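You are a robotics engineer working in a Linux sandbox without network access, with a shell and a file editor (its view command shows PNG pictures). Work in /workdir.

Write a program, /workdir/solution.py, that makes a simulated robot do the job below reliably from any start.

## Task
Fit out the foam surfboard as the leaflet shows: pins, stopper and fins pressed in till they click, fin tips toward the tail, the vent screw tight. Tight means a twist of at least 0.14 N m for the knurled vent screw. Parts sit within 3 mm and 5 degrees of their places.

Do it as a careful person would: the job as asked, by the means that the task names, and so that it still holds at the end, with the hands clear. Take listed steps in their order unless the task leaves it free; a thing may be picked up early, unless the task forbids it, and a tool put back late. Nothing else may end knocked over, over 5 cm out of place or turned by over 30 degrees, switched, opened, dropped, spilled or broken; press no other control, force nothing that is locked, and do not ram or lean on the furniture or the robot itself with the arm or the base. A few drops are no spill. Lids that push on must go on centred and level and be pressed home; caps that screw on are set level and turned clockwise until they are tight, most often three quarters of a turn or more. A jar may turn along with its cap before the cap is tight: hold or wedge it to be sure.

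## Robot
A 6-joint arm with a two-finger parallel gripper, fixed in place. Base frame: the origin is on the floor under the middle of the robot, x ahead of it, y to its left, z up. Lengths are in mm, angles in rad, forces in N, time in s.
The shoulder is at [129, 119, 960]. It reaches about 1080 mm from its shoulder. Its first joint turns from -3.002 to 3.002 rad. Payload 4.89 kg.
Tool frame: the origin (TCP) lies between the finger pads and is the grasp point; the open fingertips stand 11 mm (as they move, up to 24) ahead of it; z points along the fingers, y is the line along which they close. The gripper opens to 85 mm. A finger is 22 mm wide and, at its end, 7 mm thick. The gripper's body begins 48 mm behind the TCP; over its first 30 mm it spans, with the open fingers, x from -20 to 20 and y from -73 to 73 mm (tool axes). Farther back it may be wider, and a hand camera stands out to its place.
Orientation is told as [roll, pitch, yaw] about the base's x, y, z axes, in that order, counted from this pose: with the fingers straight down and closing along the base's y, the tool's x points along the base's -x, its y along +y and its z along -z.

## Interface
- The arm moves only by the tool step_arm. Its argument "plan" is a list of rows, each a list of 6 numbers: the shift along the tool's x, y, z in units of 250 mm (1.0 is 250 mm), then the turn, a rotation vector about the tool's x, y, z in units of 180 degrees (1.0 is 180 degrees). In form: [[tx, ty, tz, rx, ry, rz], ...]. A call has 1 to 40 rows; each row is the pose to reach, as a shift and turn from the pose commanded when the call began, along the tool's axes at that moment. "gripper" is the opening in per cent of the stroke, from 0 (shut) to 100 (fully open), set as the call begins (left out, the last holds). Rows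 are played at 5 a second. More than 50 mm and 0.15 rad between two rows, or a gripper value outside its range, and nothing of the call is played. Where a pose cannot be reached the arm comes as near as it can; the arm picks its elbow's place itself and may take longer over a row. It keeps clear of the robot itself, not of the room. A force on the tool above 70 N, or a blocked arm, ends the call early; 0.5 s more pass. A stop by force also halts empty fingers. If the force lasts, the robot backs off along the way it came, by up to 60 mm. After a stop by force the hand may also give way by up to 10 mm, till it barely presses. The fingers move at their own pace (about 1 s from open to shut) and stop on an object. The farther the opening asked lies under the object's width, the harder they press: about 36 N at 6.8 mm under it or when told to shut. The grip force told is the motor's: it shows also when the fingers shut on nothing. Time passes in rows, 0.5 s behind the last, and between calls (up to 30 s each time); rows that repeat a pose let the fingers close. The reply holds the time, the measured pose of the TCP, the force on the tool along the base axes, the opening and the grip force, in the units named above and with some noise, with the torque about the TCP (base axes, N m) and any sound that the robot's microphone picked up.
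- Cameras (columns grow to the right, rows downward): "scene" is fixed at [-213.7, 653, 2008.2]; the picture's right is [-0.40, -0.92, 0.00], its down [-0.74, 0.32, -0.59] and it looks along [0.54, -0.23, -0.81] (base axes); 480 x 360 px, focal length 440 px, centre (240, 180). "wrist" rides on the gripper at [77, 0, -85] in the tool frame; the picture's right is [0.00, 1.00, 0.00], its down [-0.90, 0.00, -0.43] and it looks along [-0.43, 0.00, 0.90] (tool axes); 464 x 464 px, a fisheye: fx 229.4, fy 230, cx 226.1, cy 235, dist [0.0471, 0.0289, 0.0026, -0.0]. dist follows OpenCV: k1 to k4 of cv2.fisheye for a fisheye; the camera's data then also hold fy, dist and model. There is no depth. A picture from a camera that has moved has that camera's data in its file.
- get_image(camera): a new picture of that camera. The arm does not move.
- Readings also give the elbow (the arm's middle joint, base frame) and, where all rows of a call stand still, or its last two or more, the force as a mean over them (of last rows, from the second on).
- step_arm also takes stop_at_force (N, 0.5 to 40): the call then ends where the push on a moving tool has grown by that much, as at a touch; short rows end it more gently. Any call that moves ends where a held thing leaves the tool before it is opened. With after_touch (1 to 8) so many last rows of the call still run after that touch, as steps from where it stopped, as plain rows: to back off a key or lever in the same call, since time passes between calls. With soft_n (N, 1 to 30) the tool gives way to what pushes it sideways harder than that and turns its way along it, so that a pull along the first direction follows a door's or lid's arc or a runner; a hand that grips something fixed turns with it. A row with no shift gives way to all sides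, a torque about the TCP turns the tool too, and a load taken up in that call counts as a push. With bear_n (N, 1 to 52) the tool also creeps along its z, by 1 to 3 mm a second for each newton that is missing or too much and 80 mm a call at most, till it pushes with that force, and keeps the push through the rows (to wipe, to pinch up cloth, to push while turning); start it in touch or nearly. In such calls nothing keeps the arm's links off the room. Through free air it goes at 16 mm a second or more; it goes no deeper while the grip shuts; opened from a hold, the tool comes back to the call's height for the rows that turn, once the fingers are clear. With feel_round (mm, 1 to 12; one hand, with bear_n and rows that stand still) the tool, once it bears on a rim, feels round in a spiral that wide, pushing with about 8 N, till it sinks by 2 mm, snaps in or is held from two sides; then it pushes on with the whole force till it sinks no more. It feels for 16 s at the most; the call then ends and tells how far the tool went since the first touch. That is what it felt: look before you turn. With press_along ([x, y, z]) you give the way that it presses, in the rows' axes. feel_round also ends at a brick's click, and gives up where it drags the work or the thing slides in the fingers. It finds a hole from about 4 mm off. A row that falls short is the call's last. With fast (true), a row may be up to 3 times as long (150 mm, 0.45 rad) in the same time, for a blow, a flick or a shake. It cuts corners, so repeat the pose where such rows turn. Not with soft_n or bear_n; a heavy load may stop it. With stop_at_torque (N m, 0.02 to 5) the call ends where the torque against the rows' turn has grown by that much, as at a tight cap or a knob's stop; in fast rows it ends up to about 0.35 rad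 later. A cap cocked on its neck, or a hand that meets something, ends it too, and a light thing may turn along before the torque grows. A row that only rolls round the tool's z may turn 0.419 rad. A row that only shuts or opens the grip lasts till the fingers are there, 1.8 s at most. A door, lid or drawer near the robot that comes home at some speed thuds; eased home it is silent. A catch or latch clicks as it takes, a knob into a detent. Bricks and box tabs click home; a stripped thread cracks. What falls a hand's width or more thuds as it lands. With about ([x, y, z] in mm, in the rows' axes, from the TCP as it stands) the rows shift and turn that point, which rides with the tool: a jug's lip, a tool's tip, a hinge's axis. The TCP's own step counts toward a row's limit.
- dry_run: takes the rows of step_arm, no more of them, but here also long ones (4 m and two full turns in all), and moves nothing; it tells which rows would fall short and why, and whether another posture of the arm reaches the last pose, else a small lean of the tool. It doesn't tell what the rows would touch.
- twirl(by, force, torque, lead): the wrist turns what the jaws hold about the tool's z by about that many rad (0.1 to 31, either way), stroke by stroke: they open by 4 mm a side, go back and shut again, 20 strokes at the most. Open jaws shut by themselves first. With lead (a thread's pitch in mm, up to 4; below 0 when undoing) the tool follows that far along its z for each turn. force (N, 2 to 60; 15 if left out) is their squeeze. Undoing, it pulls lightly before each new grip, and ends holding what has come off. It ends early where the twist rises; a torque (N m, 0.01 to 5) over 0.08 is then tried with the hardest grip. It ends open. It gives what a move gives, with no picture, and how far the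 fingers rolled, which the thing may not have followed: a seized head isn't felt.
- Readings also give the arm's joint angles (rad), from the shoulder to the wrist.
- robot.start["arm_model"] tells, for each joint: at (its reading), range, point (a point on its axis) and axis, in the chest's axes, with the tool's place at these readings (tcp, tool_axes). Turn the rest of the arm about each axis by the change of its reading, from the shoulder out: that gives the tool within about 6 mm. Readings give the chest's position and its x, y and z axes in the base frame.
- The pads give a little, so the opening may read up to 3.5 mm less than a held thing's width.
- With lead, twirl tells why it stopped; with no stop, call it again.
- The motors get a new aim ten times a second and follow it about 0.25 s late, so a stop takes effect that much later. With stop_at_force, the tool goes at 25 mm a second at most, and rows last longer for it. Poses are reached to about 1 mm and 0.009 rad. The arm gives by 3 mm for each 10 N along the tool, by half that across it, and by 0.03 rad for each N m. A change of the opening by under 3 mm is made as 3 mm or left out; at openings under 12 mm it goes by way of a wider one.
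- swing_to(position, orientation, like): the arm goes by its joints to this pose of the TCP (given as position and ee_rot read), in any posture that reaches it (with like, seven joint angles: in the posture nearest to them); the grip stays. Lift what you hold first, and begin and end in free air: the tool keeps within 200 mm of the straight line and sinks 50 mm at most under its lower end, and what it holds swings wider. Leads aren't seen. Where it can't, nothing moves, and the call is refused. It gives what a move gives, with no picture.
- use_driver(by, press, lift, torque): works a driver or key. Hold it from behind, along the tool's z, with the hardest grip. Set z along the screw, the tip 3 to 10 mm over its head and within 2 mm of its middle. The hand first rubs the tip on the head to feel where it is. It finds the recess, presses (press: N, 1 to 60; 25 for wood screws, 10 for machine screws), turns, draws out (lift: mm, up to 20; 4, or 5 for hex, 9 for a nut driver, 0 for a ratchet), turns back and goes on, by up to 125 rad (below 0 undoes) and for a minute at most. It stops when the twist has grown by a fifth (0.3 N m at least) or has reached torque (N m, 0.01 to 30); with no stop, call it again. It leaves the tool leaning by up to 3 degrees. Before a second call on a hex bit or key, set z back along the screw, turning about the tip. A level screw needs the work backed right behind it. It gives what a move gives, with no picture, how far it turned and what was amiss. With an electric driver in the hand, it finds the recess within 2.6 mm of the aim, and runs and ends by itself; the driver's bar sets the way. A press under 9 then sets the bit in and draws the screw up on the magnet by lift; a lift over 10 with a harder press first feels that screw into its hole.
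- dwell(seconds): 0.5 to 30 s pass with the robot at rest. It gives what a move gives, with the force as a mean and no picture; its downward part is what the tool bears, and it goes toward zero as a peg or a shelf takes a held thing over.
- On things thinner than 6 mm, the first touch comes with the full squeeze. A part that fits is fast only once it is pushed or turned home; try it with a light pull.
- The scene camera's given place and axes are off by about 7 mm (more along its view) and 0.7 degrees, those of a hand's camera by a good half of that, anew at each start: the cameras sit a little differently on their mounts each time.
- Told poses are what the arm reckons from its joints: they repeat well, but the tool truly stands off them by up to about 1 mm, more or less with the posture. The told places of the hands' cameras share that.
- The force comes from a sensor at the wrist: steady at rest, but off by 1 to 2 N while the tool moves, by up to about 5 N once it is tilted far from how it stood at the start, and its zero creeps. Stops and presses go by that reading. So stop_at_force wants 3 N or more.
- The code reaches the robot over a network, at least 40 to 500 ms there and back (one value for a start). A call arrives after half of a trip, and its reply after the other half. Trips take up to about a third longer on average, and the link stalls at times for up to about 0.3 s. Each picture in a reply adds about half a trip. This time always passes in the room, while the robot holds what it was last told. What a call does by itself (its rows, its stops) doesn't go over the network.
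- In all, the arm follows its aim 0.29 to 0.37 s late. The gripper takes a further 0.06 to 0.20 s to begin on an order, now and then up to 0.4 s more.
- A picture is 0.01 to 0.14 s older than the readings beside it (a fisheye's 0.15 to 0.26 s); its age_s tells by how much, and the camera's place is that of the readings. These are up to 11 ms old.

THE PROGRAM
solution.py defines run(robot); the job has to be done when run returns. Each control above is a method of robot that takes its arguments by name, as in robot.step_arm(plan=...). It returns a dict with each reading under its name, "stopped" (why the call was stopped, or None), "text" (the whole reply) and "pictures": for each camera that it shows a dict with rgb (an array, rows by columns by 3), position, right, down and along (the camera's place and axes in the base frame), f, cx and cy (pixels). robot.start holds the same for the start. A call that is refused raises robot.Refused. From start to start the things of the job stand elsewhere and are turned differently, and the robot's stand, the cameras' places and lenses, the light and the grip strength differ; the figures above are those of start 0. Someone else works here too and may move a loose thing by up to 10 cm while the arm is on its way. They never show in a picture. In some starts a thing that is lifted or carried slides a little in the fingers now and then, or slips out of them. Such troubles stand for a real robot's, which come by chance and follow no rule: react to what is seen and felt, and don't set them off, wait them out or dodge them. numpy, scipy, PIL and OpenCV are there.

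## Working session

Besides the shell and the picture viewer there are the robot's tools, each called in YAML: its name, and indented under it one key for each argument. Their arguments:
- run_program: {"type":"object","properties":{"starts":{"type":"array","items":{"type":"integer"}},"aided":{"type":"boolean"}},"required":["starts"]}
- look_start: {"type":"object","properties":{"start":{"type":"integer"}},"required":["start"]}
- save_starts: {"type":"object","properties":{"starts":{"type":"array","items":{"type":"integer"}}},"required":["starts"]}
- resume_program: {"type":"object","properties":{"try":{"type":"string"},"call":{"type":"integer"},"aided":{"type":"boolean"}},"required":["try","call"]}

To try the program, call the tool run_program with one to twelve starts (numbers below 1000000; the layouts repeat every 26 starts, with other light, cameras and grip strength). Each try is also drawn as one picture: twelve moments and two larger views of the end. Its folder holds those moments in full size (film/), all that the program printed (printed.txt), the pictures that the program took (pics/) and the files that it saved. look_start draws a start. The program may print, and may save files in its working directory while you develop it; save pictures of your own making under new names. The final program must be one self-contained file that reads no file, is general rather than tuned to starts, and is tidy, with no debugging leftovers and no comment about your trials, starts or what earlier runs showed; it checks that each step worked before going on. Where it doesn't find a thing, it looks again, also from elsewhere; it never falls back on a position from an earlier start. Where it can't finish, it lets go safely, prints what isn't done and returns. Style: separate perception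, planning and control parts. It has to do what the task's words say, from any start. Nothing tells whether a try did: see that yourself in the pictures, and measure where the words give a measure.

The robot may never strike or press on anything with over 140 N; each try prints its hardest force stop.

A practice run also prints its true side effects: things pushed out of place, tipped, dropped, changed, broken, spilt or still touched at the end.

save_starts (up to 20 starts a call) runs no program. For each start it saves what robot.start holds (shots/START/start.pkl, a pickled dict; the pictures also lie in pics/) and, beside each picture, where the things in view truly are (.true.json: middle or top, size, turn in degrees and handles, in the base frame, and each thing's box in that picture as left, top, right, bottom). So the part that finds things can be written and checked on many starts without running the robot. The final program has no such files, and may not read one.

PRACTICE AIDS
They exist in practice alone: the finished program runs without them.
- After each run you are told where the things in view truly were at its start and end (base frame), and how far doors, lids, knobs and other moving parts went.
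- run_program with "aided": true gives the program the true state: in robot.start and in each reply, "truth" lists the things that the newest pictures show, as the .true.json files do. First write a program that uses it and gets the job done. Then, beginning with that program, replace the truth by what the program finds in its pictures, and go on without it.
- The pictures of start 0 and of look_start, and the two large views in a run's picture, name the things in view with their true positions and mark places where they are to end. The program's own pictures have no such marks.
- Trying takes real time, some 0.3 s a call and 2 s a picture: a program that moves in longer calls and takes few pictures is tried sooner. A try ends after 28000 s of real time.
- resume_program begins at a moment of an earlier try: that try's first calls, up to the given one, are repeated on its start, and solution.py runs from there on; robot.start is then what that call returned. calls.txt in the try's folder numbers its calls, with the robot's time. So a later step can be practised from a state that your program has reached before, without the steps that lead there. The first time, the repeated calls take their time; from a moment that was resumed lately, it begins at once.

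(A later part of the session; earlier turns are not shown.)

run_program:
  starts: [453,454,455,456,457,458,459,460,461,462,463,464]

```text
start 453: the program ran to its end; ended at 1006 s after 569 calls; force stops 0; side effects: none; picture: runs/070_start453/film.png
truly, at the start (base frame, mm): fin box middle [675.0, 55.0, 752.0], turned -88.0 degrees; fin box middle [650.0, 132.0, 752.0], turned -79.0 degrees; fin box middle [644.0, 231.0, 752.0], turned -88.0 degrees; push pin middle [641.0, -395.0, 765.0], turned -90.0 degrees; push pin middle [641.0, -455.0, 765.0], turned -90.0 degrees; push pin middle [691.0, -395.0, 765.0], turned -90.0 degrees; push pin middle [691.0, -455.0, 765.0], turned -90.0 degrees; push pin middle [741.0, -395.0, 765.0], turned -90.0 degrees; push pin middle [741.0, -455.0, 765.0], turned -90.0 degrees; knurled vent screw middle [796.0, -395.0, 769.0], turned -90.0 degrees; leash stopper middle [796.0, -455.0, 768.0], turned -90.0 degrees; centre fin middle [821.0, 250.0, 810.0], turned -90.0 degrees; side fin middle [821.0, 190.0, 805.0], turned -90.0 degrees; side fin middle [821.0, 130.0, 805.0], turned -90.0 degrees
truly, at the end (base frame, mm): fin box middle [811.0, -252.0, 826.0], turned -90.0 degrees; fin box middle [691.0, -130.0, 826.0], turned -90.0 degrees; fin box middle [811.0, -8.0, 826.0], turned -90.0 degrees; push pin middle [627.0, -130.0, 835.0], turned -90.0 degrees; push pin middle [875.0, -252.0, 835.0], turned -90.0 degrees; push pin middle [747.0, -8.0, 835.0], turned -90.0 degrees; push pin middle [747.0, -252.0, 835.0], turned -89.0 degrees; push pin middle [755.0, -130.0, 835.0], turned -90.0 degrees; push pin middle [875.0, -8.0, 835.0], turned -90.0 degrees; knurled vent screw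 middle [846.0, -130.0, 831.0], turned -89.0 degrees; leash stopper middle [651.0, -210.0, 830.0], turned -90.0 degrees; centre fin middle [681.0, -130.0, 886.0], turned -90.0 degrees; side fin middle [801.0, -8.0, 881.0], turned -90.0 degrees; side fin middle [801.0, -252.0, 881.0], turned -90.0 degrees
The board is fitted out.

start 454: the program ran to its end; ended at 887 s after 553 calls; force stops 0; side effects: none; picture: runs/070_start454/film.png
truly, at the start (base frame, mm): fin box middle [386.0, 554.0, 752.0], turned -45.0 degrees; fin box middle [331.0, 597.0, 752.0], turned -45.0 degrees; fin box middle [281.0, 637.0, 752.0], turned -45.0 degrees; push pin middle [733.0, 174.0, 765.0], turned -45.0 degrees; push pin middle [775.0, 132.0, 765.0], turned -45.0 degrees; push pin middle [768.0, 209.0, 765.0], turned -45.0 degrees; push pin middle [810.0, 167.0, 765.0], turned -45.0 degrees; push pin middle [803.0, 245.0, 765.0], turned -45.0 degrees; push pin middle [846.0, 202.0, 765.0], turned -45.0 degrees; knurled vent screw middle [842.0, 284.0, 769.0], turned -45.0 degrees; leash stopper middle [885.0, 241.0, 768.0], turned -45.0 degrees; centre fin middle [404.0, 757.0, 810.0], turned -45.0 degrees; side fin middle [446.0, 715.0, 805.0], turned -45.0 degrees; side fin middle [489.0, 672.0, 805.0], turned -45.0 degrees
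truly, at the end (base frame, mm): fin box middle [581.0, 396.0, 826.0], turned -45.0 degrees; fin box middle [579.0, 568.0, 826.0], turned -45.0 degrees; fin box middle [752.0, 395.0, 826.0], turned -45.0 degrees; push pin middle [535.0, 351.0, 835.0], turned -45.0 degrees; push pin middle [797.0, 441.0, 835.0], turned -45.0 degrees; push pin middle [534.0, 523.0, 835.0], turned -45.0 degrees; push pin middle [706.0, 350.0, 835.0], turned -44.0 degrees; push pin middle [626.0, 442.0, 835.0], turned -45.0 degrees; push pin middle [624.0, 613.0, 835.0], turned -45.0 degrees; knurled vent screw middle [690.0, 506.0, 831.0], turned -46.0 degrees; leash stopper middle [609.0, 312.0, 830.0], turned -45.0 degrees; centre fin middle [573.0, 390.0, 886.0], turned -45.0 degrees; side fin middle [572.0, 561.0, 881.0], turned -45.0 degrees; side fin middle [745.0, 388.0, 881.0], turned -45.0 degrees
The board is fitted out.

start 455: the program ran to its end; ended at 1148 s after 548 calls; force stops 0; side effects: none; picture: runs/070_start455/film.png
truly, at the start (base frame, mm): fin box middle [385.0, 540.0, 752.0], turned -39.0 degrees; fin box middle [343.0, 598.0, 752.0], turned -45.0 degrees; fin box middle [292.0, 632.0, 752.0], turned -43.0 degrees; push pin middle [732.0, 174.0, 765.0], turned -45.0 degrees; push pin middle [775.0, 132.0, 765.0], turned -45.0 degrees; push pin middle [768.0, 210.0, 765.0], turned -45.0 degrees; push pin middle [810.0, 167.0, 765.0], turned -45.0 degrees; push pin middle [803.0, 245.0, 765.0], turned -45.0 degrees; push pin middle [846.0, 203.0, 765.0], turned -45.0 degrees; knurled vent screw middle [842.0, 284.0, 769.0], turned -45.0 degrees; leash stopper middle [884.0, 241.0, 768.0], turned -45.0 degrees; centre fin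 middle [403.0, 757.0, 810.0], turned -45.0 degrees; side fin middle [446.0, 715.0, 805.0], turned -45.0 degrees; side fin middle [488.0, 673.0, 805.0], turned -45.0 degrees
truly, at the end (base frame, mm): fin box middle [580.0, 397.0, 826.0], turned -45.0 degrees; fin box middle [579.0, 568.0, 826.0], turned -45.0 degrees; fin box middle [751.0, 396.0, 826.0], turned -45.0 degrees; push pin middle [535.0, 352.0, 835.0], turned -45.0 degrees; push pin middle [797.0, 441.0, 835.0], turned -45.0 degrees; push pin middle [534.0, 523.0, 835.0], turned -45.0 degrees; push pin middle [706.0, 350.0, 835.0], turned -44.0 degrees; push pin middle [626.0, 442.0, 835.0], turned -46.0 degrees; push pin middle [624.0, 613.0, 835.0], turned -45.0 degrees; knurled vent screw middle [690.0, 507.0, 831.0], turned -41.0 degrees; leash stopper middle [609.0, 312.0, 830.0], turned -45.0 degrees; centre fin middle [573.0, 390.0, 886.0], turned -45.0 degrees; side fin middle [572.0, 561.0, 881.0], turned -45.0 degrees; side fin middle [744.0, 388.0, 881.0], turned -45.0 degrees
The board is fitted out.

start 456: the program ran to its end; ended at 1178 s after 576 calls; force stops 0; side effects: none; picture: runs/070_start456/film.png
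truly, at the start (base frame, mm): fin box middle [582.0, -474.0, 752.0], turned -147.0 degrees; fin box middle [576.0, -345.0, 752.0], turned -145.0 degrees; fin box middle [658.0, -259.0, 752.0], turned -117.0 degrees; push pin middle [174.0, -733.0, 765.0], turned -135.0 degrees; push pin middle [132.0, -775.0, 765.0], turned -135.0 degrees; push pin middle [209.0, -768.0, 765.0], turned -135.0 degrees; push pin middle [167.0, -810.0, 765.0], turned -135.0 degrees; push pin middle [245.0, -803.0, 765.0], turned -135.0 degrees; push pin middle [202.0, -846.0, 765.0], turned -135.0 degrees; knurled vent screw middle [284.0, -842.0, 769.0], turned -135.0 degrees; leash stopper middle [241.0, -885.0, 768.0], turned -135.0 degrees; centre fin middle [757.0, -404.0, 810.0], turned -135.0 degrees; side fin middle [715.0, -446.0, 805.0], turned -135.0 degrees; side fin middle [673.0, -488.0, 805.0], turned -135.0 degrees
truly, at the end (base frame, mm): fin box middle [396.0, -751.0, 826.0], turned -135.0 degrees; fin box middle [397.0, -581.0, 826.0], turned -135.0 degrees; fin box middle [568.0, -579.0, 826.0], turned -135.0 degrees; push pin middle [352.0, -535.0, 835.0], turned -135.0 degrees; push pin middle [441.0, -797.0, 835.0], turned -135.0 degrees; push pin middle [523.0, -534.0, 835.0], turned -135.0 degrees; push pin middle [350.0, -706.0, 835.0], turned -135.0 degrees; push pin middle [442.0, -626.0, 835.0], turned -135.0 degrees; push pin middle [613.0, -624.0, 835.0], turned -135.0 degrees; knurled vent screw middle [506.0, -690.0, 831.0], turned -134.0 degrees; leash stopper middle [312.0, -609.0, 830.0], turned -135.0 degrees; centre fin middle [390.0, -573.0, 886.0], turned -135.0 degrees; side fin middle [561.0, -572.0, 881.0], turned -135.0 degrees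; side fin middle [388.0, -744.0, 881.0], turned -135.0 degrees
The board is fitted out.

start 457: the program ran to its end; ended at 1186 s after 640 calls; force stops 0; side effects: none; picture: runs/070_start457/film.png
truly, at the start (base frame, mm): fin box middle [648.0, 58.0, 752.0], turned -87.0 degrees; fin box middle [646.0, 141.0, 752.0], turned -95.0 degrees; fin box middle [643.0, 268.0, 752.0], turned -94.0 degrees; push pin middle [641.0, -395.0, 765.0], turned -90.0 degrees; push pin middle [641.0, -455.0, 765.0], turned -90.0 degrees; push pin middle [691.0, -395.0, 765.0], turned -90.0 degrees; push pin middle [691.0, -455.0, 765.0], turned -90.0 degrees; push pin middle [741.0, -395.0, 765.0], turned -90.0 degrees; push pin middle [741.0, -455.0, 765.0], turned -90.0 degrees; knurled vent screw middle [796.0, -395.0, 769.0], turned -90.0 degrees; leash stopper middle [796.0, -455.0, 768.0], turned -90.0 degrees; centre fin middle [821.0, 250.0, 810.0], turned -90.0 degrees; side fin middle [821.0, 190.0, 805.0], turned -90.0 degrees; side fin middle [821.0, 130.0, 805.0], turned -90.0 degrees
truly, at the end (base frame, mm): fin box middle [811.0, -252.0, 826.0], turned -90.0 degrees; fin box middle [691.0, -130.0, 826.0], turned -90.0 degrees; fin box middle [811.0, -8.0, 826.0], turned -90.0 degrees; push pin middle [627.0, -130.0, 835.0], turned -90.0 degrees; push pin middle [875.0, -252.0, 835.0], turned -90.0 degrees; push pin middle [747.0, -8.0, 835.0], turned -91.0 degrees; push pin middle [747.0, -252.0, 835.0], turned -90.0 degrees; push pin middle [755.0, -130.0, 835.0], turned -9.0 degrees; push pin middle [875.0, -8.0, 835.0], turned -72.0 degrees; knurled vent screw middle [846.0, -130.0, 831.0], turned -86.0 degrees;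 leash stopper middle [651.0, -210.0, 830.0], turned -90.0 degrees; centre fin middle [681.0, -130.0, 886.0], turned -89.0 degrees; side fin middle [801.0, -8.0, 881.0], turned -90.0 degrees; side fin middle [801.0, -252.0, 881.0], turned -90.0 degrees
centre front pin: the part slipped out of the fingers
The board is fitted out.

start 458: the program ran to its end; ended at 1156 s after 658 calls; force stops 0; side effects: none; picture: runs/070_start458/film.png
truly, at the start (base frame, mm): fin box middle [381.0, 552.0, 752.0], turned -51.0 degrees; fin box middle [334.0, 605.0, 752.0], turned -43.0 degrees; fin box middle [282.0, 644.0, 752.0], turned -50.0 degrees; push pin middle [733.0, 174.0, 765.0], turned -45.0 degrees; push pin middle [775.0, 132.0, 765.0], turned -45.0 degrees; push pin middle [768.0, 209.0, 765.0], turned -45.0 degrees; push pin middle [810.0, 167.0, 765.0], turned -45.0 degrees; push pin middle [846.0, 202.0, 765.0], turned -45.0 degrees; knurled vent screw middle [842.0, 284.0, 769.0], turned -45.0 degrees; leash stopper middle [885.0, 241.0, 768.0], turned -45.0 degrees; centre fin middle [404.0, 757.0, 810.0], turned -45.0 degrees; side fin middle [446.0, 715.0, 805.0], turned -45.0 degrees; side fin middle [489.0, 672.0, 805.0], turned -45.0 degrees
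truly, at the end (base frame, mm): fin box middle [580.0, 397.0, 826.0], turned -45.0 degrees; fin box middle [579.0, 568.0, 826.0], turned -45.0 degrees; fin box middle [752.0, 395.0, 826.0], turned -45.0 degrees; push pin middle [535.0, 351.0, 835.0], turned -45.0 degrees; push pin middle [797.0, 441.0, 835.0], turned -45.0 degrees; push pin middle [534.0, 523.0, 835.0], turned -45.0 degrees; push pin middle [706.0, 350.0, 835.0], turned -45.0 degrees; push pin middle [626.0, 442.0, 835.0], turned -45.0 degrees; push pin middle [624.0, 613.0, 835.0], turned -45.0 degrees; knurled vent screw middle [690.0, 506.0, 831.0], turned -44.0 degrees; leash stopper middle [609.0, 312.0, 830.0], turned -45.0 degrees; centre fin middle [574.0, 390.0, 886.0], turned -45.0 degrees; side fin middle [572.0, 561.0, 881.0], turned -45.0 degrees; side fin middle [745.0, 388.0, 881.0], turned -45.0 degrees
centre fin: the part slipped out of the fingers
centre fin: the part slipped out of the fingers
The board is fitted out.

start 459: the program ran to its end; ended at 1142 s after 570 calls; force stops 0; side effects: none; picture: runs/070_start459/film.png
truly, at the start (base frame, mm): fin box middle [515.0, -32.0, 752.0], turned -90.0 degrees; fin box middle [440.0, 69.0, 752.0], turned -90.0 degrees; fin box middle [455.0, 150.0, 752.0], turned -69.0 degrees; push pin middle [441.0, -495.0, 765.0], turned -90.0 degrees; push pin middle [441.0, -555.0, 765.0], turned -90.0 degrees; push pin middle [491.0, -495.0, 765.0], turned -90.0 degrees; push pin middle [491.0, -555.0, 765.0], turned -90.0 degrees; push pin middle [541.0, -495.0, 765.0], turned -90.0 degrees; push pin middle [541.0, -555.0, 765.0], turned -90.0 degrees; knurled vent screw middle [596.0, -495.0, 769.0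], turned -90.0 degrees; leash stopper middle [596.0, -555.0, 768.0], turned -90.0 degrees; centre fin middle [621.0, 150.0, 810.0], turned -90.0 degrees; side fin middle [621.0, 90.0, 805.0], turned -90.0 degrees; side fin middle [621.0, 30.0, 805.0], turned -90.0 degrees
truly, at the end (base frame, mm): fin box middle [611.0, -352.0, 826.0], turned -90.0 degrees; fin box middle [491.0, -230.0, 826.0], turned -90.0 degrees; fin box middle [611.0, -108.0, 826.0], turned -90.0 degrees; push pin middle [427.0, -230.0, 835.0], turned -90.0 degrees; push pin middle [675.0, -352.0, 835.0], turned -90.0 degrees; push pin middle [547.0, -108.0, 835.0], turned -90.0 degrees; push pin middle [547.0, -352.0, 835.0], turned -91.0 degrees; push pin middle [555.0, -230.0, 835.0], turned -90.0 degrees; push pin middle [675.0, -108.0, 835.0], turned -90.0 degrees; knurled vent screw middle [646.0, -230.0, 831.0], turned -87.0 degrees; leash stopper middle [451.0, -310.0, 830.0], turned -90.0 degrees; centre fin middle [481.0, -230.0, 886.0], turned -90.0 degrees; side fin middle [601.0, -108.0, 881.0], turned -90.0 degrees; side fin middle [601.0, -352.0, 881.0], turned -90.0 degrees
The board is fitted out.

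start 460: the program ran to its end; ended at 973 s after 567 calls; force stops 0; side effects: none; picture: runs/070_start460/film.png
truly, at the start (base frame, mm): fin box middle [425.0, 511.0, 752.0], turned -39.0 degrees; fin box middle [318.0, 590.0, 752.0], turned -43.0 degrees; fin box middle [264.0, 676.0, 752.0], turned -53.0 degrees; push pin middle [732.0, 174.0, 765.0], turned -45.0 degrees; push pin middle [775.0, 132.0, 765.0], turned -45.0 degrees; push pin middle [768.0, 210.0, 765.0], turned -45.0 degrees; push pin middle [810.0, 167.0, 765.0], turned -45.0 degrees; push pin middle [803.0, 245.0, 765.0], turned -45.0 degrees; push pin middle [846.0, 203.0, 765.0], turned -45.0 degrees; knurled vent screw middle [842.0, 284.0, 769.0], turned -45.0 degrees; leash stopper middle [884.0, 241.0, 768.0], turned -45.0 degrees; centre fin middle [403.0, 757.0, 810.0], turned -45.0 degrees; side fin middle [446.0, 715.0, 805.0], turned -45.0 degrees; side fin middle [488.0, 673.0, 805.0], turned -45.0 degrees
truly, at the end (base frame, mm): fin box middle [752.0, 396.0, 826.0], turned -45.0 degrees; fin box middle [580.0, 397.0, 826.0], turned -45.0 degrees; fin box middle [579.0, 568.0, 826.0], turned -45.0 degrees; push pin middle [535.0, 352.0, 835.0], turned -45.0 degrees; push pin middle [797.0, 441.0, 835.0], turned -45.0 degrees; push pin middle [534.0, 523.0, 835.0], turned -45.0 degrees; push pin middle [706.0, 350.0, 835.0], turned -46.0 degrees; push pin middle [626.0, 442.0, 835.0], turned -45.0 degrees; push pin middle [624.0, 613.0, 835.0], turned -45.0 degrees; knurled vent screw middle [690.0, 507.0, 831.0], turned -44.0 degrees; leash stopper middle [609.0, 312.0, 830.0], turned -46.0 degrees; centre fin middle [573.0, 390.0, 886.0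], turned -45.0 degrees; side fin middle [572.0, 561.0, 881.0], turned -45.0 degrees; side fin middle [744.0, 389.0, 881.0], turned -45.0 degrees
The board is fitted out.

start 461: the program ran to its end; ended at 974 s after 573 calls; force stops 0; side effects: none; picture: runs/070_start461/film.png
truly, at the start (base frame, mm): fin box middle [717.0, 72.0, 752.0], turned -101.0 degrees; fin box middle [667.0, 142.0, 752.0], turned -93.0 degrees; fin box middle [645.0, 243.0, 752.0], turned -91.0 degrees; push pin middle [641.0, -395.0, 765.0], turned -90.0 degrees; push pin middle [641.0, -455.0, 765.0], turned -90.0 degrees; push pin middle [691.0, -395.0, 765.0], turned -90.0 degrees; push pin middle [691.0, -455.0, 765.0], turned -90.0 degrees; push pin middle [741.0, -395.0, 765.0], turned -90.0 degrees; push pin middle [741.0, -455.0, 765.0], turned -90.0 degrees; knurled vent screw middle [796.0, -395.0, 769.0], turned -90.0 degrees; leash stopper middle [796.0, -455.0, 768.0], turned -90.0 degrees; centre fin middle [821.0, 250.0, 810.0], turned -90.0 degrees; side fin middle [821.0, 190.0, 805.0], turned -90.0 degrees; side fin middle [821.0, 130.0, 805.0], turned -90.0 degrees
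truly, at the end (base frame, mm): fin box middle [811.0, -252.0, 826.0], turned -90.0 degrees; fin box middle [691.0, -130.0, 826.0], turned -90.0 degrees; fin box middle [811.0, -8.0, 826.0], turned -90.0 degrees; push pin middle [627.0, -130.0, 835.0], turned -90.0 degrees; push pin middle [875.0, -252.0, 835.0], turned -89.0 degrees; push pin middle [747.0, -8.0, 835.0], turned -90.0 degrees; push pin middle [747.0, -252.0, 835.0], turned -112.0 degrees; push pin middle [755.0, -130.0, 835.0], turned -90.0 degrees; push pin middle [875.0, -8.0, 835.0], turned -89.0 degrees; knurled vent screw middle [846.0, -130.0, 831.0], turned -89.0 degrees; leash stopper middle [651.0, -210.0, 830.0], turned -90.0 degrees; centre fin middle [681.0, -130.0, 886.0], turned -90.0 degrees; side fin middle [801.0, -8.0, 881.0], turned -90.0 degrees; side fin middle [801.0, -252.0, 881.0], turned -90.0 degrees
The board is fitted out.

start 462: the program ran to its end; ended at 934 s after 549 calls; force stops 0; side effects: none; picture: runs/070_start462/film.png
truly, at the start (base frame, mm): fin box middle [398.0, 519.0, 752.0], turned -51.0 degrees; fin box middle [343.0, 596.0, 752.0], turned -54.0 degrees; fin box middle [283.0, 651.0, 752.0], turned -52.0 degrees; push pin middle [733.0, 174.0, 765.0], turned -45.0 degrees; push pin middle [775.0, 132.0, 765.0], turned -45.0 degrees; push pin middle [768.0, 209.0, 765.0], turned -45.0 degrees; push pin middle [810.0, 167.0, 765.0], turned -45.0 degrees; push pin middle [803.0, 245.0, 765.0], turned -45.0 degrees; push pin middle [846.0, 202.0, 765.0], turned -45.0 degrees; knurled vent screw middle [842.0, 284.0, 769.0], turned -45.0 degrees; leash stopper middle [885.0, 241.0, 768.0], turned -45.0 degrees; centre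 fin middle [404.0, 757.0, 810.0], turned -45.0 degrees; side fin middle [446.0, 715.0, 805.0], turned -45.0 degrees; side fin middle [489.0, 672.0, 805.0], turned -45.0 degrees
truly, at the end (base frame, mm): fin box middle [581.0, 397.0, 826.0], turned -45.0 degrees; fin box middle [579.0, 568.0, 826.0], turned -45.0 degrees; fin box middle [751.0, 396.0, 826.0], turned -45.0 degrees; push pin middle [535.0, 351.0, 835.0], turned -45.0 degrees; push pin middle [797.0, 441.0, 835.0], turned -45.0 degrees; push pin middle [534.0, 523.0, 835.0], turned -45.0 degrees; push pin middle [706.0, 350.0, 835.0], turned -45.0 degrees; push pin middle [626.0, 442.0, 835.0], turned -45.0 degrees; push pin middle [624.0, 613.0, 835.0], turned -45.0 degrees; knurled vent screw middle [690.0, 506.0, 831.0], turned -44.0 degrees; leash stopper middle [609.0, 312.0, 830.0], turned -46.0 degrees; centre fin middle [573.0, 390.0, 886.0], turned -45.0 degrees; side fin middle [572.0, 561.0, 881.0], turned -45.0 degrees; side fin middle [745.0, 388.0, 881.0], turned -45.0 degrees
The board is fitted out.

start 463: the program ran to its end; ended at 1022 s after 674 calls; force stops 0; side effects: none; picture: runs/070_start463/film.png
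truly, at the start (base frame, mm): fin box middle [382.0, 524.0, 752.0], turned -46.0 degrees; fin box middle [337.0, 590.0, 752.0], turned -35.0 degrees; fin box middle [281.0, 641.0, 752.0], turned -44.0 degrees; push pin middle [733.0, 174.0, 765.0], turned -45.0 degrees; push pin middle [775.0, 132.0, 765.0], turned -45.0 degrees; push pin middle [768.0, 209.0, 765.0], turned -45.0 degrees; push pin middle [810.0, 167.0, 765.0], turned -45.0 degrees; push pin middle [803.0, 245.0, 765.0], turned -45.0 degrees; push pin middle [846.0, 202.0, 765.0], turned -45.0 degrees; knurled vent screw middle [842.0, 284.0, 769.0], turned -45.0 degrees; leash stopper middle [885.0, 241.0, 768.0], turned -45.0 degrees; centre fin middle [404.0, 757.0, 810.0], turned -45.0 degrees; side fin middle [446.0, 715.0, 805.0], turned -45.0 degrees; side fin middle [489.0, 672.0, 805.0], turned -45.0 degrees
truly, at the end (base frame, mm): fin box middle [752.0, 395.0, 826.0], turned -45.0 degrees; fin box middle [581.0, 397.0, 826.0], turned -45.0 degrees; fin box middle [579.0, 568.0, 826.0], turned -45.0 degrees; push pin middle [535.0, 351.0, 835.0], turned -45.0 degrees; push pin middle [797.0, 441.0, 835.0], turned -45.0 degrees; push pin middle [534.0, 523.0, 835.0], turned -20.0 degrees; push pin middle [706.0, 350.0, 835.0], turned -45.0 degrees; push pin middle [626.0, 442.0, 835.0], turned -45.0 degrees; push pin middle [624.0, 613.0, 835.0], turned -45.0 degrees; knurled vent screw middle [690.0, 506.0, 831.0], turned -12.0 degrees; leash stopper middle [609.0, 312.0, 830.0], turned -45.0 degrees; centre fin middle [573.0, 390.0, 886.0], turned -45.0 degrees; side fin middle [572.0, 561.0, 881.0], turned -45.0 degrees; side fin middle [745.0, 388.0, 881.0], turned -45.0 degrees
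centre fin box: the fin box was moved
vent screw: the part slipped out of the fingers
The board is fitted out.

start 464: the program ran to its end; ended at 1010 s after 612 calls; force stops 0; side effects: none; picture: runs/070_start464/film.png
truly, at the start (base frame, mm): fin box middle [378.0, 530.0, 752.0], turned -43.0 degrees; fin box middle [333.0, 572.0, 752.0], turned -46.0 degrees; fin box middle [265.0, 647.0, 752.0], turned -61.0 degrees; push pin middle [733.0, 174.0, 765.0], turned -45.0 degrees; push pin middle [775.0, 132.0, 765.0], turned -45.0 degrees; push pin middle [768.0, 209.0, 765.0], turned -45.0 degrees; push pin middle [810.0, 167.0, 765.0], turned -45.0 degrees; push pin middle [803.0, 245.0, 765.0], turned -45.0 degrees; push pin middle [846.0, 202.0, 765.0], turned -45.0 degrees; knurled vent screw middle [842.0, 284.0, 769.0], turned -45.0 degrees; leash stopper middle [885.0, 241.0, 768.0], turned -45.0 degrees; centre fin middle [404.0, 757.0, 810.0], turned -45.0 degrees; side fin middle [446.0, 715.0, 805.0], turned -45.0 degrees; side fin middle [489.0, 672.0, 805.0], turned -45.0 degrees
truly, at the end (base frame, mm): fin box middle [581.0, 397.0, 826.0], turned -45.0 degrees; fin box middle [579.0, 568.0, 826.0], turned -45.0 degrees; fin box middle [752.0, 395.0, 826.0], turned -45.0 degrees; push pin middle [535.0, 351.0, 835.0], turned -52.0 degrees; push pin middle [797.0, 441.0, 835.0], turned -45.0 degrees; push pin middle [534.0, 523.0, 835.0], turned -45.0 degrees; push pin middle [706.0, 350.0, 835.0], turned -45.0 degrees; push pin middle [626.0, 442.0, 835.0], turned -35.0 degrees; push pin middle [624.0, 613.0, 835.0], turned -45.0 degrees; knurled vent screw middle [690.0, 506.0, 831.0], turned -44.0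 degrees; leash stopper middle [609.0, 312.0, 830.0], turned -45.0 degrees; centre fin middle [573.0, 390.0, 886.0], turned -45.0 degrees; side fin middle [572.0, 561.0, 881.0], turned -45.0 degrees; side fin middle [745.0, 388.0, 881.0], turned -45.0 degrees
left fin: the side fin went in aslant
The board is fitted out.
```

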